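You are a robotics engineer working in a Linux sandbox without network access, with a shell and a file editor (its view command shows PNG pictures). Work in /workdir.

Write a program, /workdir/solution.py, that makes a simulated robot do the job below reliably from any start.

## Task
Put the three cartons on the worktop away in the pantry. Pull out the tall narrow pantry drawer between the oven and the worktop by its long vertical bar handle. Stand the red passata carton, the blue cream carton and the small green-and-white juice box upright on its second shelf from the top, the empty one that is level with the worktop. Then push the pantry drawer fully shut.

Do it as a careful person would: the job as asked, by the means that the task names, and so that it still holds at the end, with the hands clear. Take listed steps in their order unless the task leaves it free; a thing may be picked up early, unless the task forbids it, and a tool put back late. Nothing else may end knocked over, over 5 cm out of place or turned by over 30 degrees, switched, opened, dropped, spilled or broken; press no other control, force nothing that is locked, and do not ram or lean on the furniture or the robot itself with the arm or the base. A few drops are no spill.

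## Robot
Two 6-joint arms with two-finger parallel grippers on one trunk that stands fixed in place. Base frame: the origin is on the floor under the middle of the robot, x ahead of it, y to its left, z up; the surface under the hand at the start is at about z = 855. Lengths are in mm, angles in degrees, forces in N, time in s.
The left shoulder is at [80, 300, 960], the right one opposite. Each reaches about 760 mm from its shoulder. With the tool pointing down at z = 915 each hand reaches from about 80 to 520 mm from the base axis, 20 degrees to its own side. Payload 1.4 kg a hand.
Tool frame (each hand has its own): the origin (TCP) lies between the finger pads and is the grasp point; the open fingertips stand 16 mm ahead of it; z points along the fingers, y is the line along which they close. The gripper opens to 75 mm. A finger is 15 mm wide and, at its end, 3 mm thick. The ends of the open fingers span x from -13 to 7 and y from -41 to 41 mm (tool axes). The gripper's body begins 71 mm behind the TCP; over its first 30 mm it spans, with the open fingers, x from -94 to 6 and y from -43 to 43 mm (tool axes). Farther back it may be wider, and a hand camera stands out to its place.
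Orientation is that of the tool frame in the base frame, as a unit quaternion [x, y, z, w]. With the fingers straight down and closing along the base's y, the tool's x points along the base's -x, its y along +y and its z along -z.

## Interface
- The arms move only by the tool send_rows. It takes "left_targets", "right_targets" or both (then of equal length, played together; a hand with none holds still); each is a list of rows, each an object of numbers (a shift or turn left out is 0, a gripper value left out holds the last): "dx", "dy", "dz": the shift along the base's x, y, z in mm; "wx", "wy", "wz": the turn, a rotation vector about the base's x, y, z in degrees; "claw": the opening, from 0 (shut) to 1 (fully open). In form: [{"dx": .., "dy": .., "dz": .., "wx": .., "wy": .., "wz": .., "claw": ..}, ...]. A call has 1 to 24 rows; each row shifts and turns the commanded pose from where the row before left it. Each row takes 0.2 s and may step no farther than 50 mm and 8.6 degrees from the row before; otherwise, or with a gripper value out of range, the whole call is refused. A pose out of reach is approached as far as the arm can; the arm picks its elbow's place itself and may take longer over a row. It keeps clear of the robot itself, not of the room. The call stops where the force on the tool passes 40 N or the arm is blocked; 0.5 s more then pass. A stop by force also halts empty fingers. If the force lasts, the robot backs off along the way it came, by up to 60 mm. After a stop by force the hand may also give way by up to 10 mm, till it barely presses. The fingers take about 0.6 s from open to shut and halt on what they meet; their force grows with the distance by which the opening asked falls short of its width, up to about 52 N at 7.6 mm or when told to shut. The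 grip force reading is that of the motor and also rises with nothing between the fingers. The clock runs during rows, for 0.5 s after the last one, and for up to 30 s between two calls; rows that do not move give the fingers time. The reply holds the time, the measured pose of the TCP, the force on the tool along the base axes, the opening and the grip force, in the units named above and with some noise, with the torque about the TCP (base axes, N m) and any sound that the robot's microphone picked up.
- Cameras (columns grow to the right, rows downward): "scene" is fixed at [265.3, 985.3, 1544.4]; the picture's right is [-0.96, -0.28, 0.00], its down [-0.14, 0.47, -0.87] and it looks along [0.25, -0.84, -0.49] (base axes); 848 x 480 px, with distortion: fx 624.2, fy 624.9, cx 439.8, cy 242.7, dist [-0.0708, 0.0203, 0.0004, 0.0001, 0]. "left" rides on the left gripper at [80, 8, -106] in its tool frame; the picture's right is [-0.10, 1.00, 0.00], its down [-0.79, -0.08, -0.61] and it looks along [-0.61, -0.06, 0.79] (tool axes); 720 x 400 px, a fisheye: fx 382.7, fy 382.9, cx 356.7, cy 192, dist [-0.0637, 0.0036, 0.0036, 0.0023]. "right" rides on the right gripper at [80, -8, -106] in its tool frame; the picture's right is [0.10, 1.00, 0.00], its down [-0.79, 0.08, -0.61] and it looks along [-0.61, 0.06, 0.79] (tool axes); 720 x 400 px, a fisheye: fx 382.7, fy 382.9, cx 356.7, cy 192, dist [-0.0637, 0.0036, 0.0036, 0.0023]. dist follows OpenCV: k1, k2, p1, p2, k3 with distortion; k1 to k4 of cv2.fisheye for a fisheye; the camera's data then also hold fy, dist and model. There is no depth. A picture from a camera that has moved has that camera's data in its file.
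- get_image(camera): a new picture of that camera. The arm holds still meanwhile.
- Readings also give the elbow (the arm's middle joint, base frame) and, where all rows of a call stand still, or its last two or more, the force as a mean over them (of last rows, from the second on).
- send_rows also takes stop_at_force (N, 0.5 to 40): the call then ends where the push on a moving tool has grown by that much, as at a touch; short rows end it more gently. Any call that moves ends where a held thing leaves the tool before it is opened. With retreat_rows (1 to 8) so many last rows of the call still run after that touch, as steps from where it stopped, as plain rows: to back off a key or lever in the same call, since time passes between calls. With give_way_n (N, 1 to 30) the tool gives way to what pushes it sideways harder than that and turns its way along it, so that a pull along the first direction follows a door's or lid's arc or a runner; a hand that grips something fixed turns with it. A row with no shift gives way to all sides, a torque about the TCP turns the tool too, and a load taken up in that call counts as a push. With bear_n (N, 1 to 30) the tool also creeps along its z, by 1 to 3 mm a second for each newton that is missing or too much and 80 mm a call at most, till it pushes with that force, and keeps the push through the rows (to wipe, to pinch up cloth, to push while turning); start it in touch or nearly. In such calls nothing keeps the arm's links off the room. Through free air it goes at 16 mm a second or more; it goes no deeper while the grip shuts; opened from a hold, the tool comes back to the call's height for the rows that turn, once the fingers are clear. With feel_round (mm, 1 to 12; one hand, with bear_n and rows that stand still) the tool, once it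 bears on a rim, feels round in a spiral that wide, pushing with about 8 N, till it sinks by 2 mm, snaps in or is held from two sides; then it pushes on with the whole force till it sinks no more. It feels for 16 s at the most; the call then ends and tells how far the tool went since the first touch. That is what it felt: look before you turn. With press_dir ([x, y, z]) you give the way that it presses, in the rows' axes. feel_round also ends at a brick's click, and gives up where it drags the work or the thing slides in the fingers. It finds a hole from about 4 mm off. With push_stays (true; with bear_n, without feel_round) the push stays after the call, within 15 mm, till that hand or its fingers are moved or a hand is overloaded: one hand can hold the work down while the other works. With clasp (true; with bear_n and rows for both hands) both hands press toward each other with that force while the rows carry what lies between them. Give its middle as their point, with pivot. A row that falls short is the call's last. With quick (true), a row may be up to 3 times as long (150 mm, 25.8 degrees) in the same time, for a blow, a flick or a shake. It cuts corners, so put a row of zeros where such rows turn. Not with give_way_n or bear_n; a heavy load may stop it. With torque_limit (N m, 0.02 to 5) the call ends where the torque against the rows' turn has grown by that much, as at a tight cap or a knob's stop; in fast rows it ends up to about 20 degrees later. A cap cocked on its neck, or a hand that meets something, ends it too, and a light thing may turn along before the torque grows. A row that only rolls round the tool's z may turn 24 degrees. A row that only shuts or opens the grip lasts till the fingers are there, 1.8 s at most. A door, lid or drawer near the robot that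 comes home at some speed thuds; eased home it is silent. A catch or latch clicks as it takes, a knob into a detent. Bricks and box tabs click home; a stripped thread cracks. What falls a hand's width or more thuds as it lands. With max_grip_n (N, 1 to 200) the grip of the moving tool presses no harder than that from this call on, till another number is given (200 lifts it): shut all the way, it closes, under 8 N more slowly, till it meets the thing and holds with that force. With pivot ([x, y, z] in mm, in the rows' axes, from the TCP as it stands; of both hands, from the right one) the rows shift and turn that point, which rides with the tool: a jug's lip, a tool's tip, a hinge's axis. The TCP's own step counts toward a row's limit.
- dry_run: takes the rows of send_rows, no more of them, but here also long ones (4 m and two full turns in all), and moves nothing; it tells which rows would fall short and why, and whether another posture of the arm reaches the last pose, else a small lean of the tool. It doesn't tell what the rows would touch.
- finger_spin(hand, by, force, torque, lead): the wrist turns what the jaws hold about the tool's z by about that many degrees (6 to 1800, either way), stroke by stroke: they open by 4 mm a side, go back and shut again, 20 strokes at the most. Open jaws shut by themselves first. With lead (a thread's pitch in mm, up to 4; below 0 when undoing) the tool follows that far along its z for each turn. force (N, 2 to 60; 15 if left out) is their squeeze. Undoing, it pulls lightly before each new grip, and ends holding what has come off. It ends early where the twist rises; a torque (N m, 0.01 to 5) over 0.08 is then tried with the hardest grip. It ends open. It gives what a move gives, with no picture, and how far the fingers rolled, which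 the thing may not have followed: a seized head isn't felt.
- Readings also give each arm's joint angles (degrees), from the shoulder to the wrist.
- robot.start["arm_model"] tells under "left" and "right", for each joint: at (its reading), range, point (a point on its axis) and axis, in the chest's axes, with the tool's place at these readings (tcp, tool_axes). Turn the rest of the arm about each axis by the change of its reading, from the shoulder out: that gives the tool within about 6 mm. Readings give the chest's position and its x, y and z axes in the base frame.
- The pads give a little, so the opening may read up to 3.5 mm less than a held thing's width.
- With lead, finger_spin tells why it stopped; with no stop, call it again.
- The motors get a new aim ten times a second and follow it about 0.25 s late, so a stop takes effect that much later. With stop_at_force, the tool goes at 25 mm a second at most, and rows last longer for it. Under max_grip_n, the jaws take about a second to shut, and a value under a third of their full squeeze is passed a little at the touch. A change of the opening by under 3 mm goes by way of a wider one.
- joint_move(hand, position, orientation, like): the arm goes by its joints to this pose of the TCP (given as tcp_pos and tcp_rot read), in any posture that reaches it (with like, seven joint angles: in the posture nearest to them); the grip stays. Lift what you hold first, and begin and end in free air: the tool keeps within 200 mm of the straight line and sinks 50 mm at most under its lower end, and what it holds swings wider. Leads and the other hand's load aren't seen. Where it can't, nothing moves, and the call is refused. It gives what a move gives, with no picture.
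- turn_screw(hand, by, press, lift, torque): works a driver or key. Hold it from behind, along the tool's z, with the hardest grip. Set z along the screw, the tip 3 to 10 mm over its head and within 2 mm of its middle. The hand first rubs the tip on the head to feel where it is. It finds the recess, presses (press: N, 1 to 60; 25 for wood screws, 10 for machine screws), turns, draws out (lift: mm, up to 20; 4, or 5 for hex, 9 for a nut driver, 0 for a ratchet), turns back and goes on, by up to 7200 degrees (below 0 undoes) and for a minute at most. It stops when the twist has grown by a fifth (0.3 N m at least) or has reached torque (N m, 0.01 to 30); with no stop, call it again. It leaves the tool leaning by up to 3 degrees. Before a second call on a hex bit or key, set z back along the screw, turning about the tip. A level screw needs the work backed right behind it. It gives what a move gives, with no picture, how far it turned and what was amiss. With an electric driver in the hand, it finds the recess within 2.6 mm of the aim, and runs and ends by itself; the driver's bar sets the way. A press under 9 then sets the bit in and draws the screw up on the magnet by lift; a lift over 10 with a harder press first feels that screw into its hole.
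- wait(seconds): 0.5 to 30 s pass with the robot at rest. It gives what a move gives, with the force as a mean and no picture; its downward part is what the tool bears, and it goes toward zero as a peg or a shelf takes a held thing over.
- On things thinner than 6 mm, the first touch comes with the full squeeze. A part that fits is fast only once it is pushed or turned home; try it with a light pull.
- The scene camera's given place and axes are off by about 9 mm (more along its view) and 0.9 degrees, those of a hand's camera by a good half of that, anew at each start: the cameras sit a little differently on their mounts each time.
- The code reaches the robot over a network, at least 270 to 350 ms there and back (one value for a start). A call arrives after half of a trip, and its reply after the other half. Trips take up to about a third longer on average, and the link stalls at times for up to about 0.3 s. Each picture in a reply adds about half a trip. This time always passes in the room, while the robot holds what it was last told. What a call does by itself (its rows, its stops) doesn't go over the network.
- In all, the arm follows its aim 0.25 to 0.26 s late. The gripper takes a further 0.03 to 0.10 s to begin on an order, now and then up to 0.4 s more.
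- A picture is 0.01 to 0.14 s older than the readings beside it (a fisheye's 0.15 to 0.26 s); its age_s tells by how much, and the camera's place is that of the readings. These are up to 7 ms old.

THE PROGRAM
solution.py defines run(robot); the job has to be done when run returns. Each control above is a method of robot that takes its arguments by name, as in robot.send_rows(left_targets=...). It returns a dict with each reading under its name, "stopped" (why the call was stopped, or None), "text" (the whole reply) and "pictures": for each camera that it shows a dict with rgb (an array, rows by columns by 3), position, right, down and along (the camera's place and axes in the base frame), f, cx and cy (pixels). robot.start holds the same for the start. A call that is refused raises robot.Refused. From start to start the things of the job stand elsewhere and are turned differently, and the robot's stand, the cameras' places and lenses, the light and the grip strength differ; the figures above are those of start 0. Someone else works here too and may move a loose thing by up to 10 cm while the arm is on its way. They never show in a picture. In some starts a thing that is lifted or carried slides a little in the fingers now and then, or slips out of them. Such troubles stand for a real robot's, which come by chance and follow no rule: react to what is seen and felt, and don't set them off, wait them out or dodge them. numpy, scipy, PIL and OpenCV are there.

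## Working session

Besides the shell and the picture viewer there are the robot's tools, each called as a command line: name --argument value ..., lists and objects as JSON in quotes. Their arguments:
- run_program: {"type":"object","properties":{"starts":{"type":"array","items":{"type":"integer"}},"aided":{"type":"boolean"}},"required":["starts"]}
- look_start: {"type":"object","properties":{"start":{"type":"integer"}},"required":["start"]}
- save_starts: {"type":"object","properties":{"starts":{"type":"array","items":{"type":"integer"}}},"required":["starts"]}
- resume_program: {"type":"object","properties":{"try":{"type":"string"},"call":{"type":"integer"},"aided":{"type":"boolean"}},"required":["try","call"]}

Start 0 reads:
time_s: 0.0
left_tcp_pos: [393.8, 300.4, 891.7]
left_tcp_rot: [0.001, 1.0, -0.003, -0.007]
left_contact_force: [0.3, -0.1, -1.0]
left_wrist_torque: [-0.04, -0.01, -0.02]
left_grip_width: 75.2
left_finger_force: 0.1
left_joint angles: [-0.3, 26.4, 0.0, 92.3, 62.1, 89.6, -0.3]
left_elbow: [196.5, 300.5, 1199.0]
right_tcp_pos: [394.3, -300.2, 885.7]
right_tcp_rot: [-0.003, 1.0, -0.003, -0.005]
right_contact_force: [-0.7, -0.4, 0.5]
right_wrist_torque: [0.03, -0.01, -0.02]
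right_grip_width: 74.8
right_finger_force: 0.1
right_joint angles: [0.1, 26.7, 0.0, 93.3, 60.6, 90.3, -0.2]
right_elbow: [197.6, -302.2, 1196.6]
chest position: [-0.0, 0.2, 960.0]
chest axes: [[1.0, 0.0, 0.0], [0.0, 1.0, 0.0], [0.0, 0.0, 1.0]]
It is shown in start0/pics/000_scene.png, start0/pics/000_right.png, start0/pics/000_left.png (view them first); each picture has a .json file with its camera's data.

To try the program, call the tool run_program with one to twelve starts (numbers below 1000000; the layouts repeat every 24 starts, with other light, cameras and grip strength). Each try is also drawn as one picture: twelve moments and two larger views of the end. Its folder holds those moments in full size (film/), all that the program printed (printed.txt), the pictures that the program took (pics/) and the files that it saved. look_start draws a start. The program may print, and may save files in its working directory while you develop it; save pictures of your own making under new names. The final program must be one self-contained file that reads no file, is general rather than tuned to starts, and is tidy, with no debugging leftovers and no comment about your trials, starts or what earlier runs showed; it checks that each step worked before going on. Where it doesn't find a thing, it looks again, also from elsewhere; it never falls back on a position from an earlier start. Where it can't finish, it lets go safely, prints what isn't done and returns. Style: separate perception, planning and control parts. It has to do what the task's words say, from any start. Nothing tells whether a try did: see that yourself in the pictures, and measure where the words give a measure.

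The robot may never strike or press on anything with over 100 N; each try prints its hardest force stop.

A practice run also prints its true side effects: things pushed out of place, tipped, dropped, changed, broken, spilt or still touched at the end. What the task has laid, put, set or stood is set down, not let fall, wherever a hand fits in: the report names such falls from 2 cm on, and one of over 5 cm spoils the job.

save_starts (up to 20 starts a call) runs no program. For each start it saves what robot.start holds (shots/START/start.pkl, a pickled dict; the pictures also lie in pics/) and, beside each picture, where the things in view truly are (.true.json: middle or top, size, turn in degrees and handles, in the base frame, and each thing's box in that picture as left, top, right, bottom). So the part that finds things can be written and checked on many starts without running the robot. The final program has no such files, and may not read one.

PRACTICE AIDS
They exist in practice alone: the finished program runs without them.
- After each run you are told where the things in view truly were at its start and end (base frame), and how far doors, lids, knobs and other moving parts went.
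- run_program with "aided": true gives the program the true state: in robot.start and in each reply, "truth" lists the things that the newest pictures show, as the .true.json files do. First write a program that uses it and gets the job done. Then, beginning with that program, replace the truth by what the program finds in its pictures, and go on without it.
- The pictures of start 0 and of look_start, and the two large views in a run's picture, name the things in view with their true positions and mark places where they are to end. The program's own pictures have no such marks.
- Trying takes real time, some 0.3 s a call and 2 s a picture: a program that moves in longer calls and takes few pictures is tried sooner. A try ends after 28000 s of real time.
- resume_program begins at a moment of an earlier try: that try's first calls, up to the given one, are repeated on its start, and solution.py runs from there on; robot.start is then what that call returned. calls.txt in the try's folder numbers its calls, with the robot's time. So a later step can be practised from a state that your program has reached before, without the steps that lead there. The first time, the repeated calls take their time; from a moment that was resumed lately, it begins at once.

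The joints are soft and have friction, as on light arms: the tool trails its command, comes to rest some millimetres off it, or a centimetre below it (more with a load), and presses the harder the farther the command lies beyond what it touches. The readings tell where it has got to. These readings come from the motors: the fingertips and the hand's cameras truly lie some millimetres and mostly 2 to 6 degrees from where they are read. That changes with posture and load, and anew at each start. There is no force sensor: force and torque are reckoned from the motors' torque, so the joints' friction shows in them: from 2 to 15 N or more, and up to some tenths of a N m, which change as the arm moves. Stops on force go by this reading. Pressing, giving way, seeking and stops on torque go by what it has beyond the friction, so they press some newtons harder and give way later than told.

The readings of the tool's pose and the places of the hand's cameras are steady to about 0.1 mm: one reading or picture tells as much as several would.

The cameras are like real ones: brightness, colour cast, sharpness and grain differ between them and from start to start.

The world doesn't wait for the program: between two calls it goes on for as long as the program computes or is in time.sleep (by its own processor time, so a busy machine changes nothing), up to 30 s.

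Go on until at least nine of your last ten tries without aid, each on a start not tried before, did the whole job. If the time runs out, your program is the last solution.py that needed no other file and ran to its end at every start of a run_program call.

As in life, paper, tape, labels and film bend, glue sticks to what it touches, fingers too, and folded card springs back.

```bash
cd /workdir; ls -laR . | head -50; cat start0/pics/*.json; nproc; free -g; python3 -c "import sys, cv2, numpy, scipy; print(sys.version, cv2.__version__, numpy.__version__, scipy.__version__)"; pip list 2>/dev/null
```

```text
.:
total 16
drwxr-xr-x  4 agent agent 4096 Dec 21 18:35 .
drwxr-xr-x 22 root  root  4096 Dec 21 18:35 ..
drwxr-xr-x  2 agent agent 4096 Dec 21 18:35 pics
drwxr-xr-x  3 agent agent 4096 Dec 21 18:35 start0

./pics:
total 8
drwxr-xr-x 2 agent agent 4096 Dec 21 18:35 .
drwxr-xr-x 4 agent agent 4096 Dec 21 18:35 ..

./start0:
total 12
drwxr-xr-x 3 agent agent 4096 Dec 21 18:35 .
drwxr-xr-x 4 agent agent 4096 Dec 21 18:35 ..
drwxr-xr-x 2 agent agent 4096 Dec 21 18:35 pics

./start0/pics:
total 1136
drwxr-xr-x 2 agent agent   4096 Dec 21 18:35 .
drwxr-xr-x 3 agent agent   4096 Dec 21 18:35 ..
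-rw-r--r-- 1 agent agent    272 Jan  1  1970 000_left.json
-rw-r--r-- 1 agent agent 329032 Jan  1  1970 000_left.png
-rw-r--r-- 1 agent agent    273 Jan  1  1970 000_right.json
-rw-r--r-- 1 agent agent 328219 Jan  1  1970 000_right.png
-rw-r--r-- 1 agent agent    275 Jan  1  1970 000_scene.json
-rw-r--r-- 1 agent agent 477061 Jan  1  1970 000_scene.png
{"position": [316.0, 310.4, 998.6], "right": [0.099, 0.9951, -0.0072], "down": [0.7952, -0.0747, 0.6017], "along": [0.5982, -0.0653, -0.7987], "f": 382.7, "cx": 356.7, "cy": 192.0, "fy": 382.9, "dist": [-0.0637, 0.0036, 0.0036, 0.0023], "model": "fisheye", "age_s": 0.232}{"position": [315.7, -308.0, 992.8], "right": [-0.1029, 0.9947, -0.0038], "down": [0.7924, 0.0842, 0.6041], "along": [0.6012, 0.0592, -0.7969], "f": 382.7, "cx": 356.7, "cy": 192.0, "fy": 382.9, "dist": [-0.0637, 0.0036, 0.0036, 0.0023], "model": "fisheye", "age_s": 0.238}{"position": [265.3, 985.3, 1544.4], "right": [-0.9587, -0.2845, 0.0], "down": [-0.1389, 0.4681, -0.8727], "along": [0.2483, -0.8366, -0.4883], "f": 624.2, "cx": 439.8, "cy": 242.7, "fy": 624.9, "dist": [-0.0708, 0.0203, 0.0004, 0.0001, 0], "model": "radial", "age_s": 0.102}2
               total        used        free      shared  buff/cache   available
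Mem:               3           0           3           0           0           3
Swap:              0           0           0
3.13.15 (main, Aug  5 2026, 12:25:43) [GCC 15.3.0] 4.12.0 2.3.5 1.16.1
```

View /workdir/start0/pics/000_scene.png

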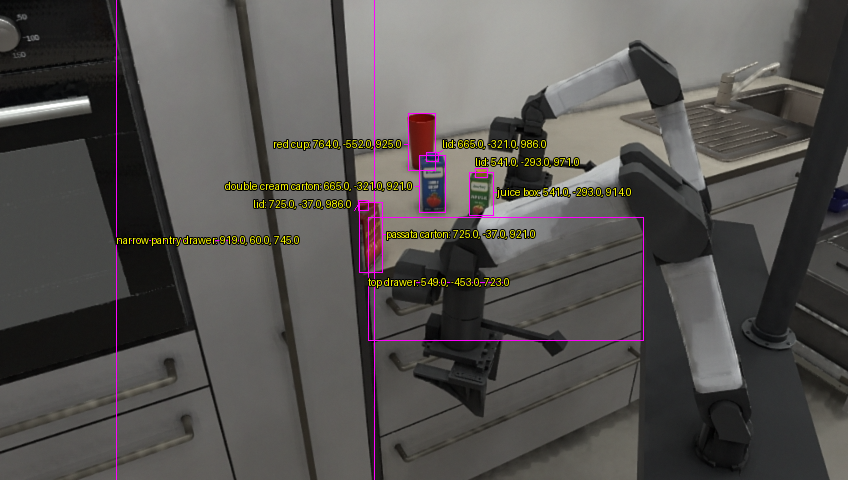

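View /workdir/start0/pics/000_left.png

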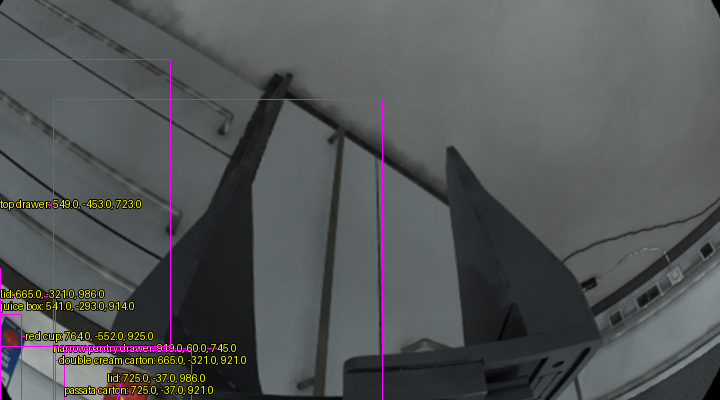

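View /workdir/start0/pics/000_right.png

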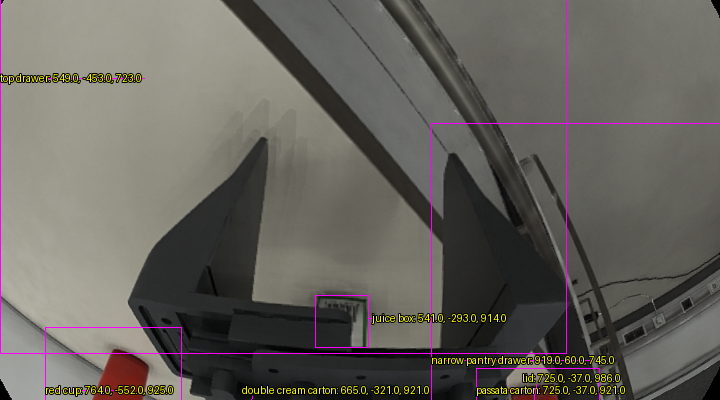

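save_starts --starts '[0,1,2,3,4,5,6,7,8,9,10,11]'

```text
shots/0: start.pkl, pics/000_scene.true.json, pics/000_right.true.json, pics/000_left.true.json
shots/1: start.pkl, pics/000_scene.true.json, pics/000_right.true.json, pics/000_left.true.json
shots/2: start.pkl, pics/000_scene.true.json, pics/000_right.true.json, pics/000_left.true.json
shots/3: start.pkl, pics/000_scene.true.json, pics/000_right.true.json, pics/000_left.true.json
shots/4: start.pkl, pics/000_scene.true.json, pics/000_right.true.json, pics/000_left.true.json
shots/5: start.pkl, pics/000_scene.true.json, pics/000_right.true.json, pics/000_left.true.json
shots/6: start.pkl, pics/000_scene.true.json, pics/000_right.true.json, pics/000_left.true.json
shots/7: start.pkl, pics/000_scene.true.json, pics/000_right.true.json, pics/000_left.true.json
shots/8: start.pkl, pics/000_scene.true.json, pics/000_right.true.json, pics/000_left.true.json
shots/9: start.pkl, pics/000_scene.true.json, pics/000_right.true.json, pics/000_left.true.json
shots/10: start.pkl, pics/000_scene.true.json, pics/000_right.true.json, pics/000_left.true.json
shots/11: start.pkl, pics/000_scene.true.json, pics/000_right.true.json, pics/000_left.true.json
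```

look_start --start 1

```text
time_s: 0.0
left_tcp_pos: [397.9, 302.4, 885.0]
left_tcp_rot: [0.001, 1.0, 0.002, 0.002]
left_contact_force: [0.4, 0.5, 0.0]
left_wrist_torque: [0.0, 0.0, 0.0]
left_grip_width: 75.1
left_finger_force: 0.1
left_joint angles: [-0.2, 26.7, 0.0, 93.2, 59.8, 90.3, -0.3]
left_elbow: [197.3, 299.6, 1198.5]
right_tcp_pos: [161.8, -542.0, 887.8]
right_tcp_rot: [-0.003, 1.0, -0.011, 0.004]
right_contact_force: [0.1, -0.5, -0.7]
right_wrist_torque: [-0.02, 0.02, -0.02]
right_grip_width: 75.0
right_finger_force: 0.1
right_joint angles: [-58.8, 5.0, 0.0, 120.8, 52.9, 90.2, -59.2]
right_elbow: [80.8, -337.0, 1223.9]
chest position: [-0.1, 0.1, 960.0]
chest axes: [[1.0, 0.0, 0.0], [0.0, 1.0, 0.0], [0.0, 0.0, 1.0]]
pictures: runs/002_start1/pics/000_scene.png, runs/002_start1/pics/000_right.png, runs/002_start1/pics/000_left.png
```

save_starts --starts '[12,13,14,15,16,17,18,19,20,21,22,23]'

```text
shots/12: start.pkl, pics/000_scene.true.json, pics/000_right.true.json, pics/000_left.true.json
shots/13: start.pkl, pics/000_scene.true.json, pics/000_right.true.json, pics/000_left.true.json
shots/14: start.pkl, pics/000_scene.true.json, pics/000_right.true.json, pics/000_left.true.json
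shots/15: start.pkl, pics/000_scene.true.json, pics/000_right.true.json, pics/000_left.true.json
shots/16: start.pkl, pics/000_scene.true.json, pics/000_right.true.json, pics/000_left.true.json
shots/17: start.pkl, pics/000_scene.true.json, pics/000_right.true.json, pics/000_left.true.json
shots/18: start.pkl, pics/000_scene.true.json, pics/000_right.true.json, pics/000_left.true.json
shots/19: start.pkl, pics/000_scene.true.json, pics/000_right.true.json, pics/000_left.true.json
shots/20: start.pkl, pics/000_scene.true.json, pics/000_right.true.json, pics/000_left.true.json
shots/21: start.pkl, pics/000_scene.true.json, pics/000_right.true.json, pics/000_left.true.json
shots/22: start.pkl, pics/000_scene.true.json, pics/000_right.true.json, pics/000_left.true.json
shots/23: start.pkl, pics/000_scene.true.json, pics/000_right.true.json, pics/000_left.true.json
```

```bash
cd /workdir; ls -R shots/0; cat shots/0/pics/000_scene.true.json; echo; python3 -c "
import pickle
s=pickle.load(open('shots/0/start.pkl','rb'))
for k,v in s.items():
    if k=='pictures':
        for c,p in v.items(): print(c,{a:(b if a!='rgb' else b.shape) for a,b in p.items()})
    else: print(k,':',v)
"
```

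```text
shots/0:
pics
start.pkl

shots/0/pics:
000_left.json
000_left.png
000_left.true.json
000_right.json
000_right.png
000_right.true.json
000_scene.json
000_scene.png
000_scene.true.json
{"time_s": 0.0, "things": [{"name": "narrow pantry drawer", "centre": [919.0, 60.0, 745.0], "handles": [[769.0, 210.0, 1010.0]], "moves": "slides", "axis": [-0.71, 0.71, 0.0], "now": 0.0, "shut_open": [0.0, 440.0], "box": [116, -15, 374, 501]}, {"name": "juice box", "centre": [541.0, -293.0, 914.0], "size": [48.0, 38.0, 118.0], "yaw": -178.0, "tilt": 0, "foot_top_z": [855.0, 973.0], "box": [469, 172, 493, 215]}, {"name": "passata carton", "centre": [725.0, -37.0, 921.0], "size": [75.0, 47.0, 133.0], "yaw": 86.0, "tilt": 0, "foot_top_z": [855.0, 988.0], "box": [359, 202, 382, 272]}, {"name": "double cream carton", "centre": [665.0, -321.0, 921.0], "size": [57.0, 57.0, 133.0], "yaw": -158.0, "tilt": 0, "foot_top_z": [855.0, 988.0], "box": [419, 155, 445, 212]}, {"name": "lid", "centre": [541.0, -293.0, 971.0], "size": [27.0, 27.0, 11.0], "yaw": -178.0, "tilt": 0, "foot_top_z": [965.0, 976.0], "box": [475, 168, 487, 177]}, {"name": "top drawer", "centre": [549.0, -453.0, 723.0], "handles": [[366.0, -270.0, 770.0]], "moves": "slides", "axis": [-0.71, 0.71, 0.0], "now": 0.0, "shut_open": [0.0, 430.0], "box": [368, 217, 643, 340]}, {"name": "lid", "centre": [665.0, -321.0, 986.0], "size": [27.0, 27.0, 11.0], "yaw": -158.0, "tilt": 0, "foot_top_z": [980.0, 991.0], "box": [426, 152, 438, 161]}, {"name": "lid", "centre": [725.0, -37.0, 986.0], "size": [27.0, 27.0, 11.0], "yaw": 86.0, "tilt": 0, "foot_top_z": [980.0, 991.0], "box": [358, 200, 368, 210]}, {"name": "red cup", "centre": [764.0, -552.0, 925.0], "size": [76.0, 74.0, 140.0], "yaw": -45.0, "tilt": 0, "foot_top_z": [855.0, 995.0], "box":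 [408, 113, 435, 170]}]}
stopped : None
text : time_s: 0.0
left_tcp_pos: [393.8, 300.4, 891.7]
left_tcp_rot: [0.001, 1.0, -0.003, -0.007]
left_contact_force: [0.3, -0.1, -1.0]
left_wrist_torque: [-0.04, -0.01, -0.02]
left_grip_width: 75.2
left_finger_force: 0.1
left_joint angles: [-0.3, 26.4, 0.0, 92.3, 62.1, 89.6, -0.3]
left_elbow: [196.5, 300.5, 1199.0]
right_tcp_pos: [394.3, -300.2, 885.7]
right_tcp_rot: [-0.003, 1.0, -0.003, -0.005]
right_contact_force: [-0.7, -0.4, 0.5]
right_wrist_torque: [0.03, -0.01, -0.02]
right_grip_width: 74.8
right_finger_force: 0.1
right_joint angles: [0.1, 26.7, 0.0, 93.3, 60.6, 90.3, -0.2]
right_elbow: [197.6, -302.2, 1196.6]
chest position: [-0.0, 0.2, 960.0]
chest axes: [[1.0, 0.0, 0.0], [0.0, 1.0, 0.0], [0.0, 0.0, 1.0]]
time_s : 0.0
left_tcp_pos : [393.8, 300.4, 891.7]
left_tcp_rot : [0.001, 1.0, -0.003, -0.007]
left_contact_force : [0.3, -0.1, -1.0]
left_wrist_torque : [-0.04, -0.01, -0.02]
left_grip_width : 75.2
left_finger_force : 0.1
left_joint angles : [-0.3, 26.4, 0.0, 92.3, 62.1, 89.6, -0.3]
left_elbow : [196.5, 300.5, 1199.0]
right_tcp_pos : [394.3, -300.2, 885.7]
right_tcp_rot : [-0.003, 1.0, -0.003, -0.005]
right_contact_force : [-0.7, -0.4, 0.5]
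right_wrist_torque : [0.03, -0.01, -0.02]
right_grip_width : 74.8
right_finger_force : 0.1
right_joint angles : [0.1, 26.7, 0.0, 93.3, 60.6, 90.3, -0.2]
right_elbow : [197.6, -302.2, 1196.6]
chest position : [-0.0, 0.2, 960.0]
chest axes : [[1.0, 0.0, 0.0], [0.0, 1.0, 0.0], [0.0, 0.0, 1.0]]
scene {'position': array([ 265.3,  985.3, 1544.4]), 'right': array([-0.9587, -0.2845,  0.    ]), 'down': array([-0.1389,  0.4681, -0.8727]), 'along': array([ 0.2483, -0.8366, -0.4883]), 'f': 624.2, 'cx': 439.8, 'cy': 242.7, 'fy': 624.9, 'dist': array([-0.0708,  0.0203,  0.0004,  0.0001,  0.    ]), 'model': 'radial', 'age_s': 0.102, 'rgb': (480, 848, 3)}
right {'position': array([ 315.7, -308. ,  992.8]), 'right': array([-0.1029,  0.9947, -0.0038]), 'down': array([0.7924, 0.0842, 0.6041]), 'along': array([ 0.6012,  0.0592, -0.7969]), 'f': 382.7, 'cx': 356.7, 'cy': 192.0, 'fy': 382.9, 'dist': array([-0.0637,  0.0036,  0.0036,  0.0023]), 'model': 'fisheye', 'age_s': 0.238, 'rgb': (400, 720, 3)}
left {'position': array([316. , 310.4, 998.6]), 'right': array([ 0.099 ,  0.9951, -0.0072]), 'down': array([ 0.7952, -0.0747,  0.6017]), 'along': array([ 0.5982, -0.0653, -0.7987]), 'f': 382.7, 'cx': 356.7, 'cy': 192.0, 'fy': 382.9, 'dist': array([-0.0637,  0.0036,  0.0036,  0.0023]), 'model': 'fisheye', 'age_s': 0.232, 'rgb': (400, 720, 3)}
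arm_model : {'left': {'at': [-0.26, 26.39, 0.0, 92.33, 62.07, 89.63, -0.33], 'range': [[-148.0, 173.0], [-88.0, 118.0], [0.0, 0.0], [2.0, 175.0], [-88.0, 88.0], [2.0, 178.0], [-118.0, 118.0]], 'point': [[60.0, 300.0, -40.9], [80.0, 300.1, 0.0], [80.0, 300.1, 0.0], [197.4, 300.6, 236.5], [441.0, 301.7, 171.4], [479.5, 301.9, 96.8], [439.5, 301.5, 62.1]], 'axis': [[0.0, 0.0, -1.0], [-0.0045, 1.0, 0.0], [0.0, 0.0, 0.0], [-0.0045, 1.0, 0.0], [-0.0045, 1.0, 0.0], [0.9999, 0.0045, -0.0138], [0.0138, 0.0066, 0.9999]], 'slides': [False, False, False, False, False, False, False], 'tcp': [393.7, 300.7, -68.3], 'tool_axes': [[-0.9999, 0.0012, 0.0138], [0.0011, 1.0, -0.0066], [-0.0138, -0.0066, -0.9999]]}, 'right': {'at': [0.15, 26.66, 0.0, 93.33, 60.57, 90.33, -0.19], 'range': [[-148.0, 173.0], [-88.0, 118.0], [0.0, 0.0], [2.0, 175.0], [-88.0, 88.0], [2.0, 178.0], [-118.0, 118.0]], 'point': [[60.0, -300.0, -40.9], [80.0, -299.9, 0.0], [80.0, -299.9, 0.0], [198.5, -299.6, 235.9], [440.6, -299.0, 165.4], [479.4, -298.9, 91.0], [439.6, -299.2, 56.1]], 'axis': [[0.0, 0.0, 1.0], [-0.0026, 1.0, 0.0], [0.0, 0.0, 0.0], [-0.0026, 1.0, 0.0], [-0.0026, 1.0, 0.0], [-1.0, -0.0026, 0.0099], [-0.0099, -0.0057, -0.9999]], 'slides': [False, False, False, False, False, False, False], 'tcp': [394.3, -300.2, -74.4], 'tool_axes': [[-0.9999, -0.0059, 0.0099], [-0.006, 1.0, -0.0057], [-0.0099, -0.0057, -0.9999]]}}
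```

View /workdir/runs/002_start1/pics/000_scene.png

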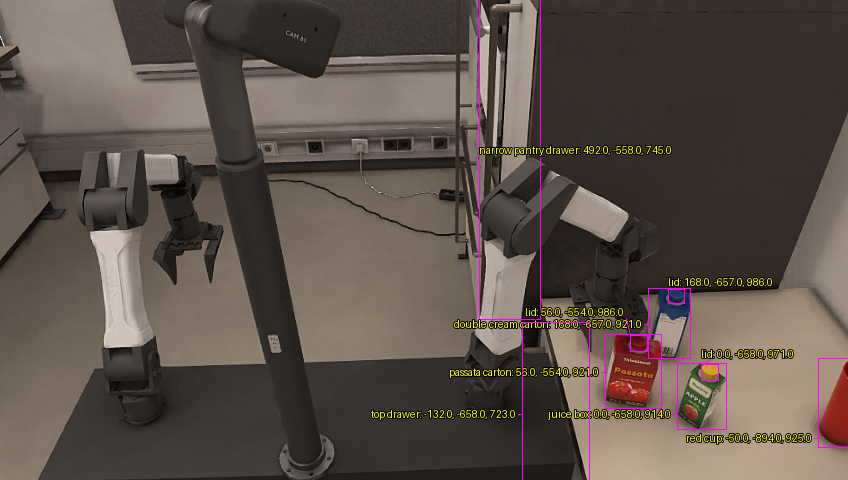

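```bash
cd /workdir; cat > tab.py <<'E'
import json,pickle,numpy as np,cv2
for s in range(24):
    st=pickle.load(open(f'shots/{s}/start.pkl','rb'))
    T={}
    for c in ('scene','left','right'):
        for t in json.load(open(f'shots/{s}/pics/000_{c}.true.json'))['things']:
            if t['name']!='lid': T.setdefault(t['name'],t)
    p=st['pictures']['scene']
    print('== ',s,'cam',p['position'],p['along'],round(p['f']),'L',st['left_tcp_pos'],'R',st['right_tcp_pos'], st['chest position'])
    for n,t in sorted(T.items()):
        print('   ',n,t['centre'],t.get('handles',''),t.get('axis',''),t.get('size',''),t.get('yaw',''),t.get('shut_open',''))
for k in range(4):
    ims=[cv2.imread(f'shots/{s}/pics/000_scene.png') for s in range(k*6,k*6+6)]
    for i,im in enumerate(ims): cv2.putText(im,str(k*6+i),(10,30),0,1,(0,255,255),2)
    cv2.imwrite(f'pics/m{k}.png',np.vstack([np.hstack(ims[i:i+2]) for i in (0,2,4)]))
E
python3 tab.py
```

```text
==  0 cam [ 265.3  985.3 1544.4] [ 0.2483 -0.8366 -0.4883] 624 L [393.8, 300.4, 891.7] R [394.3, -300.2, 885.7] [-0.0, 0.2, 960.0]
    double cream carton [665.0, -321.0, 921.0]   [57.0, 57.0, 133.0] -158.0 
    juice box [541.0, -293.0, 914.0]   [48.0, 38.0, 118.0] -178.0 
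    narrow pantry drawer [919.0, 60.0, 745.0] [[769.0, 210.0, 1010.0]] [-0.71, 0.71, 0.0]   [0.0, 440.0]
    passata carton [725.0, -37.0, 921.0]   [75.0, 47.0, 133.0] 86.0 
    red cup [764.0, -552.0, 925.0]   [76.0, 74.0, 140.0] -45.0 
    top drawer [549.0, -453.0, 723.0] [[366.0, -270.0, 770.0]] [-0.71, 0.71, 0.0]   [0.0, 430.0]
==  1 cam [-647.8 -205.3 1723.6] [ 0.8017 -0.0447 -0.596 ] 624 L [397.9, 302.4, 885.0] R [161.8, -542.0, 887.8] [-0.1, 0.1, 960.0]
    double cream carton [168.0, -657.0, 921.0]   [57.0, 57.0, 133.0] -18.0 
    juice box [0.0, -658.0, 914.0]   [48.0, 38.0, 118.0] -143.0 
    narrow pantry drawer [492.0, -558.0, 745.0] [[492.0, -345.0, 1010.0]] [0.0, 1.0, 0.0]   [0.0, 440.0]
    passata carton [56.0, -554.0, 921.0]   [75.0, 47.0, 133.0] -106.0 
    red cup [-50.0, -894.0, 925.0]   [76.0, 74.0, 140.0] -90.0 
    top drawer [-132.0, -658.0, 723.0] [[-132.0, -400.0, 770.0]] [0.0, 1.0, 0.0]   [0.0, 430.0]
==  2 cam [ -222.9 -1301.9  2237.5] [ 0.379   0.6839 -0.6235] 624 L [399.0, 301.1, 885.8] R [397.5, -300.2, 885.4] [0.1, -0.2, 959.9]
    double cream carton [664.0, -431.0, 921.0]   [57.0, 57.0, 133.0] -91.0 
    juice box [478.0, -407.0, 914.0]   [48.0, 38.0, 118.0] -63.0 
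    narrow pantry drawer [919.0, 60.0, 745.0] [[769.0, 210.0, 1010.0]] [-0.71, 0.71, 0.0]   [0.0, 440.0]
    passata carton [564.0, -214.0, 921.0]   [75.0, 47.0, 133.0] 137.0 
    red cup [641.0, -618.0, 925.0]   [76.0, 74.0, 140.0] -45.0 
    top drawer [549.0, -453.0, 723.0] [[366.0, -270.0, 770.0]] [-0.71, 0.71, 0.0]   [0.0, 430.0]
==  3 cam [  32.1 -569.  1948.8] [ 0.3727  0.481  -0.7936] 523 L [393.8, 299.9, 888.4] R [398.0, -300.0, 884.5] [0.1, 0.0, 959.9]
    double cream carton [633.0, -397.0, 921.0]   [57.0, 57.0, 133.0] -37.0 
    juice box [456.0, -433.0, 914.0]   [48.0, 38.0, 118.0] 144.0 
    narrow pantry drawer [919.0, -11.0, 745.0] [[769.0, 140.0, 1010.0]] [-0.71, 0.71, 0.0]   [0.0, 440.0]
    passata carton [705.0, -325.0, 921.0]   [75.0, 47.0, 133.0] -78.0 
    top drawer [549.0, -523.0, 723.0] [[366.0, -341.0, 770.0]] [-0.71, 0.71, 0.0]   [0.0, 430.0]
==  4 cam [   8.4 -809.9 1728.5] [ 0.3847  0.6974 -0.6047] 558 L [398.7, 301.9, 886.1] R [398.0, -301.0, 884.9] [0.0, -0.0, 959.8]
    double cream carton [601.0, -339.0, 921.0]   [57.0, 57.0, 133.0] 167.0 
    juice box [466.0, -411.0, 914.0]   [48.0, 38.0, 118.0] 138.0 
    narrow pantry drawer [919.0, 60.0, 745.0] [[769.0, 210.0, 1010.0]] [-0.71, 0.71, 0.0]   [0.0, 440.0]
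    passata carton [682.0, -234.0, 921.0]   [75.0, 47.0, 133.0] 55.0 
    red cup [617.0, -642.0, 925.0]   [76.0, 74.0, 140.0] -45.0 
    top drawer [549.0, -453.0, 723.0] [[366.0, -270.0, 770.0]] [-0.71, 0.71, 0.0]   [0.0, 430.0]
==  5 cam [  36.8  -56.  1520.3] [ 0.6956 -0.471  -0.5425] 344 L [398.1, 297.6, 886.0] R [398.0, -299.5, 884.7] [-0.1, -0.0, 960.0]
    double cream carton [94.0, -698.0, 921.0]   [57.0, 57.0, 133.0] 179.0 
    juice box [49.0, -630.0, 914.0]   [48.0, 38.0, 118.0] -88.0 
    narrow pantry drawer [543.0, -608.0, 745.0] [[542.0, -395.0, 1010.0]] [0.0, 1.0, 0.0]   [0.0, 440.0]
    passata carton [256.0, -610.0, 921.0]   [75.0, 47.0, 133.0] -78.0 
==  6 cam [-157.8  940.9 1989.9] [ 0.4246 -0.6262 -0.6539] 624 L [393.4, 297.5, 891.8] R [305.5, -298.0, 884.5] [-0.1, 0.0, 960.0]
    double cream carton [595.0, -346.0, 921.0]   [57.0, 57.0, 133.0] 108.0 
    juice box [465.0, -375.0, 914.0]   [48.0, 38.0, 118.0] -106.0 
    narrow pantry drawer [919.0, 60.0, 745.0] [[769.0, 210.0, 1010.0]] [-0.71, 0.71, 0.0]   [0.0, 440.0]
    passata carton [585.0, -189.0, 921.0]   [75.0, 47.0, 133.0] 56.0 
    top drawer [549.0, -453.0, 723.0] [[366.0, -270.0, 770.0]] [-0.71, 0.71, 0.0]   [0.0, 430.0]
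==  7 cam [ 259.2 1025.2 2038.5] [ 0.2089 -0.6878 -0.6952] 624 L [398.8, 302.6, 884.9] R [396.6, -302.6, 884.1] [-0.0, -0.1, 959.9]
    double cream carton [609.0, -363.0, 921.0]   [57.0, 57.0, 133.0] -134.0 
    juice box [412.0, -417.0, 914.0]   [48.0, 38.0, 118.0] 106.0 
    narrow pantry drawer [919.0, -11.0, 745.0] [[769.0, 140.0, 1010.0]] [-0.71, 0.71, 0.0]   [0.0, 440.0]
    passata carton [712.0, -317.0, 921.0]   [75.0, 47.0, 133.0] -177.0 
    top drawer [549.0, -523.0, 723.0] [[366.0, -341.0, 770.0]] [-0.71, 0.71, 0.0]   [0.0, 430.0]
==  8 cam [-103.7 -742.9 1848.1] [ 0.4322  0.5339 -0.7267] 602 L [396.8, 298.7, 886.6] R [398.3, -300.9, 885.3] [-0.1, -0.0, 959.9]
    double cream carton [691.0, -530.0, 921.0]   [57.0, 57.0, 133.0] 99.0 
    juice box [326.0, -482.0, 914.0]   [48.0, 38.0, 118.0] -12.0 
    narrow pantry drawer [707.0, -152.0, 745.0] [[557.0, -2.0, 1010.0]] [-0.71, 0.71, 0.0]   [0.0, 440.0]
    passata carton [638.0, -441.0, 921.0]   [75.0, 47.0, 133.0] -52.0 
    top drawer [337.0, -665.0, 723.0] [[154.0, -482.0, 770.0]] [-0.71, 0.71, 0.0]   [0.0, 430.0]
==  9 cam [-494.6 -187.1 1896.1] [ 0.6925 -0.1365 -0.7084] 624 L [395.1, 300.6, 888.6] R [160.7, -539.6, 889.1] [-0.0, -0.1, 960.0]
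    double cream carton [31.0, -787.0, 921.0]   [57.0, 57.0, 133.0] 7.0 
    juice box [89.0, -703.0, 914.0]   [48.0, 38.0, 118.0] -179.0 
    narrow pantry drawer [492.0, -658.0, 745.0] [[492.0, -445.0, 1010.0]] [0.0, 1.0, 0.0]   [0.0, 440.0]
    passata carton [242.0, -715.0, 921.0]   [75.0, 47.0, 133.0] -50.0 
    top drawer [-132.0, -758.0, 723.0] [[-132.0, -500.0, 770.0]] [0.0, 1.0, 0.0]   [0.0, 430.0]
==  10 cam [ -50.4  -60.  2056. ] [ 0.3799 -0.0511 -0.9236] 549 L [397.5, 299.3, 884.3] R [307.1, -299.8, 884.5] [0.0, -0.2, 959.9]
    double cream carton [649.0, -513.0, 921.0]   [57.0, 57.0, 133.0] -162.0 
    juice box [294.0, -590.0, 914.0]   [48.0, 38.0, 118.0] 90.0 
    narrow pantry drawer [707.0, -223.0, 745.0] [[557.0, -72.0, 1010.0]] [-0.71, 0.71, 0.0]   [0.0, 440.0]
    passata carton [533.0, -389.0, 921.0]   [75.0, 47.0, 133.0] 69.0 
==  11 cam [  85.3 -100.7 2150.9] [ 0.2538 -0.0026 -0.9673] 585 L [397.5, 300.3, 885.3] R [398.0, -302.5, 884.2] [0.0, -0.1, 960.2]
    double cream carton [515.0, -684.0, 921.0]   [57.0, 57.0, 133.0] 150.0 
    juice box [253.0, -614.0, 914.0]   [48.0, 38.0, 118.0] -159.0 
    narrow pantry drawer [778.0, -152.0, 745.0] [[628.0, -2.0, 1010.0]] [-0.71, 0.71, 0.0]   [0.0, 440.0]
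    passata carton [528.0, -540.0, 921.0]   [75.0, 47.0, 133.0] 118.0 
    top drawer [407.0, -665.0, 723.0] [[225.0, -482.0, 770.0]] [-0.71, 0.71, 0.0]   [0.0, 430.0]
==  12 cam [-394.1 -449.7 1720.2] [ 0.7047  0.3539 -0.6149] 527 L [397.4, 298.7, 887.0] R [379.8, -409.4, 886.3] [0.1, 0.2, 960.0]
    double cream carton [597.0, -516.0, 921.0]   [57.0, 57.0, 133.0] 41.0 
    juice box [472.0, -622.0, 914.0]   [48.0, 38.0, 118.0] 151.0 
    narrow pantry drawer [637.0, -223.0, 745.0] [[486.0, -72.0, 1010.0]] [-0.71, 0.71, 0.0]   [0.0, 440.0]
    passata carton [407.0, -515.0, 921.0]   [75.0, 47.0, 133.0] 117.0 
    top drawer [266.0, -736.0, 723.0] [[83.0, -553.0, 770.0]] [-0.71, 0.71, 0.0]   [0.0, 430.0]
==  13 cam [   14.  -1174.6  2029.5] [ 0.2466  0.6928 -0.6777] 624 L [398.1, 299.2, 885.0] R [398.2, -298.6, 884.4] [-0.0, 0.1, 960.0]
    double cream carton [462.0, -525.0, 921.0]   [57.0, 57.0, 133.0] -46.0 
    juice box [447.0, -611.0, 914.0]   [48.0, 38.0, 118.0] 152.0 
    narrow pantry drawer [813.0, -117.0, 745.0] [[663.0, 34.0, 1010.0]] [-0.71, 0.71, 0.0]   [0.0, 440.0]
    passata carton [546.0, -458.0, 921.0]   [75.0, 47.0, 133.0] 89.0 
    top drawer [443.0, -630.0, 723.0] [[260.0, -447.0, 770.0]] [-0.71, 0.71, 0.0]   [0.0, 430.0]
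==  14 cam [  45.7  -19.1 1505.9] [ 0.7348 -0.1528 -0.6608] 341 L [396.5, 302.3, 884.4] R [292.5, -378.3, 884.5] [-0.2, -0.1, 960.0]
    double cream carton [593.0, -618.0, 921.0]   [57.0, 57.0, 133.0] -169.0 
    juice box [304.0, -653.0, 914.0]   [48.0, 38.0, 118.0] -79.0 
    narrow pantry drawer [637.0, -223.0, 745.0] [[486.0, -72.0, 1010.0]] [-0.71, 0.71, 0.0]   [0.0, 440.0]
    passata carton [450.0, -451.0, 921.0]   [75.0, 47.0, 133.0] 15.0 
    top drawer [266.0, -736.0, 723.0] [[83.0, -553.0, 770.0]] [-0.71, 0.71, 0.0]   [0.0, 430.0]
==  15 cam [-213.   969.  1914.2] [ 0.4964 -0.6391 -0.5875] 624 L [398.2, 297.7, 886.2] R [307.0, -298.2, 884.9] [0.1, 0.1, 960.3]
    double cream carton [618.0, -491.0, 921.0]   [57.0, 57.0, 133.0] 122.0 
    juice box [576.0, -284.0, 914.0]   [48.0, 38.0, 118.0] -2.0 
    narrow pantry drawer [919.0, 60.0, 745.0] [[769.0, 210.0, 1010.0]] [-0.71, 0.71, 0.0]   [0.0, 440.0]
    passata carton [484.0, -259.0, 921.0]   [75.0, 47.0, 133.0] 40.0 
    top drawer [549.0, -453.0, 723.0] [[366.0, -270.0, 770.0]] [-0.71, 0.71, 0.0]   [0.0, 430.0]
==  16 cam [-521.7 -412.2 1875. ] [ 0.6824  0.049  -0.7294] 624 L [396.1, 302.5, 887.5] R [398.0, -300.3, 884.7] [-0.1, 0.0, 959.9]
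    double cream carton [73.0, -786.0, 921.0]   [57.0, 57.0, 133.0] -107.0 
    juice box [4.0, -694.0, 914.0]   [48.0, 38.0, 118.0] -122.0 
    narrow pantry drawer [492.0, -608.0, 745.0] [[492.0, -395.0, 1010.0]] [0.0, 1.0, 0.0]   [0.0, 440.0]
    passata carton [279.0, -794.0, 921.0]   [75.0, 47.0, 133.0] -154.0 
==  17 cam [ 165.6 -800.5 1827.6] [ 0.2463  0.675  -0.6955] 491 L [395.7, 300.5, 886.0] R [306.7, -301.9, 884.6] [0.1, 0.1, 960.1]
    double cream carton [515.0, -465.0, 921.0]   [57.0, 57.0, 133.0] 63.0 
    juice box [434.0, -314.0, 914.0]   [48.0, 38.0, 118.0] -72.0 
    narrow pantry drawer [919.0, 60.0, 745.0] [[769.0, 210.0, 1010.0]] [-0.71, 0.71, 0.0]   [0.0, 440.0]
    passata carton [612.0, -173.0, 921.0]   [75.0, 47.0, 133.0] 135.0 
    top drawer [549.0, -453.0, 723.0] [[366.0, -270.0, 770.0]] [-0.71, 0.71, 0.0]   [0.0, 430.0]
==  18 cam [ 479.9  607.6 1687.3] [-0.1707 -0.8078 -0.5642] 624 L [396.9, 302.6, 886.3] R [185.7, -624.2, 887.0] [0.0, -0.0, 960.0]
    double cream carton [251.0, -768.0, 921.0]   [57.0, 57.0, 133.0] 18.0 
    juice box [115.0, -550.0, 914.0]   [48.0, 38.0, 118.0] 154.0 
    narrow pantry drawer [543.0, -608.0, 745.0] [[542.0, -395.0, 1010.0]] [0.0, 1.0, 0.0]   [0.0, 440.0]
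    passata carton [324.0, -642.0, 921.0]   [75.0, 47.0, 133.0] 18.0 
    red cup [0.0, -940.0, 925.0]   [76.0, 74.0, 140.0] -90.0 
    top drawer [-82.0, -708.0, 723.0] [[-82.0, -450.0, 770.0]] [0.0, 1.0, 0.0]   [0.0, 430.0]
==  19 cam [  53.8   13.8 1522.7] [ 0.8451  0.1172 -0.5216] 410 L [399.2, 303.0, 886.2] R [398.8, -300.8, 885.0] [-0.0, 0.0, 960.1]
    double cream carton [762.0, -310.0, 921.0]   [57.0, 57.0, 133.0] -137.0 
    juice box [530.0, -364.0, 914.0]   [48.0, 38.0, 118.0] -107.0 
    narrow pantry drawer [919.0, 60.0, 745.0] [[769.0, 210.0, 1010.0]] [-0.71, 0.71, 0.0]   [0.0, 440.0]
    passata carton [605.0, -272.0, 921.0]   [75.0, 47.0, 133.0] -148.0 
    red cup [652.0, -607.0, 925.0]   [76.0, 74.0, 140.0] -45.0 
    top drawer [549.0, -453.0, 723.0] [[366.0, -270.0, 770.0]] [-0.71, 0.71, 0.0]   [0.0, 430.0]
==  20 cam [  99.1  833.8 2102. ] [ 0.3087 -0.564  -0.7659] 624 L [397.8, 299.9, 885.9] R [399.0, -301.5, 884.4] [0.1, 0.1, 959.9]
    double cream carton [723.0, -322.0, 921.0]   [57.0, 57.0, 133.0] 142.0 
    juice box [611.0, -280.0, 914.0]   [48.0, 38.0, 118.0] 175.0 
    narrow pantry drawer [919.0, -11.0, 745.0] [[769.0, 140.0, 1010.0]] [-0.71, 0.71, 0.0]   [0.0, 440.0]
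    passata carton [665.0, -159.0, 921.0]   [75.0, 47.0, 133.0] 130.0 
    top drawer [549.0, -523.0, 723.0] [[366.0, -341.0, 770.0]] [-0.71, 0.71, 0.0]   [0.0, 430.0]
==  21 cam [-158.1 -973.2 1885.9] [ 0.4475  0.6774 -0.5838] 624 L [398.1, 297.0, 884.9] R [396.5, -299.8, 884.0] [0.1, -0.2, 960.1]
    double cream carton [722.0, -302.0, 921.0]   [57.0, 57.0, 133.0] -1.0 
    juice box [569.0, -339.0, 914.0]   [48.0, 38.0, 118.0] -43.0 
    narrow pantry drawer [919.0, -11.0, 745.0] [[769.0, 140.0, 1010.0]] [-0.71, 0.71, 0.0]   [0.0, 440.0]
    passata carton [650.0, -192.0, 921.0]   [75.0, 47.0, 133.0] 95.0 
    red cup [703.0, -626.0, 925.0]   [76.0, 74.0, 140.0] -45.0 
    top drawer [549.0, -523.0, 723.0] [[366.0, -341.0, 770.0]] [-0.71, 0.71, 0.0]   [0.0, 430.0]
==  22 cam [  34.7  -56.2 1515.9] [ 0.67   -0.4656 -0.5781] 412 L [398.5, 299.6, 885.2] R [396.8, -299.6, 884.4] [-0.1, 0.1, 960.0]
    double cream carton [120.0, -883.0, 921.0]   [57.0, 57.0, 133.0] -155.0 
    juice box [151.0, -747.0, 914.0]   [48.0, 38.0, 118.0] 36.0 
    narrow pantry drawer [543.0, -558.0, 745.0] [[542.0, -345.0, 1010.0]] [0.0, 1.0, 0.0]   [0.0, 440.0]
    passata carton [241.0, -571.0, 921.0]   [75.0, 47.0, 133.0] -116.0 
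==  23 cam [  54.3   19.5 1527.6] [ 0.8614  0.1677 -0.4795] 413 L [396.9, 300.0, 885.9] R [397.9, -299.9, 884.3] [-0.0, 0.1, 960.0]
    double cream carton [837.0, -281.0, 921.0]   [57.0, 57.0, 133.0] -116.0 
    juice box [664.0, -193.0, 914.0]   [48.0, 38.0, 118.0] -50.0 
    narrow pantry drawer [919.0, -11.0, 745.0] [[769.0, 140.0, 1010.0]] [-0.71, 0.71, 0.0]   [0.0, 440.0]
    passata carton [698.0, -107.0, 921.0]   [75.0, 47.0, 133.0] -126.0 
    top drawer [549.0, -523.0, 723.0] [[366.0, -341.0, 770.0]] [-0.71, 0.71, 0.0]   [0.0, 430.0]
```

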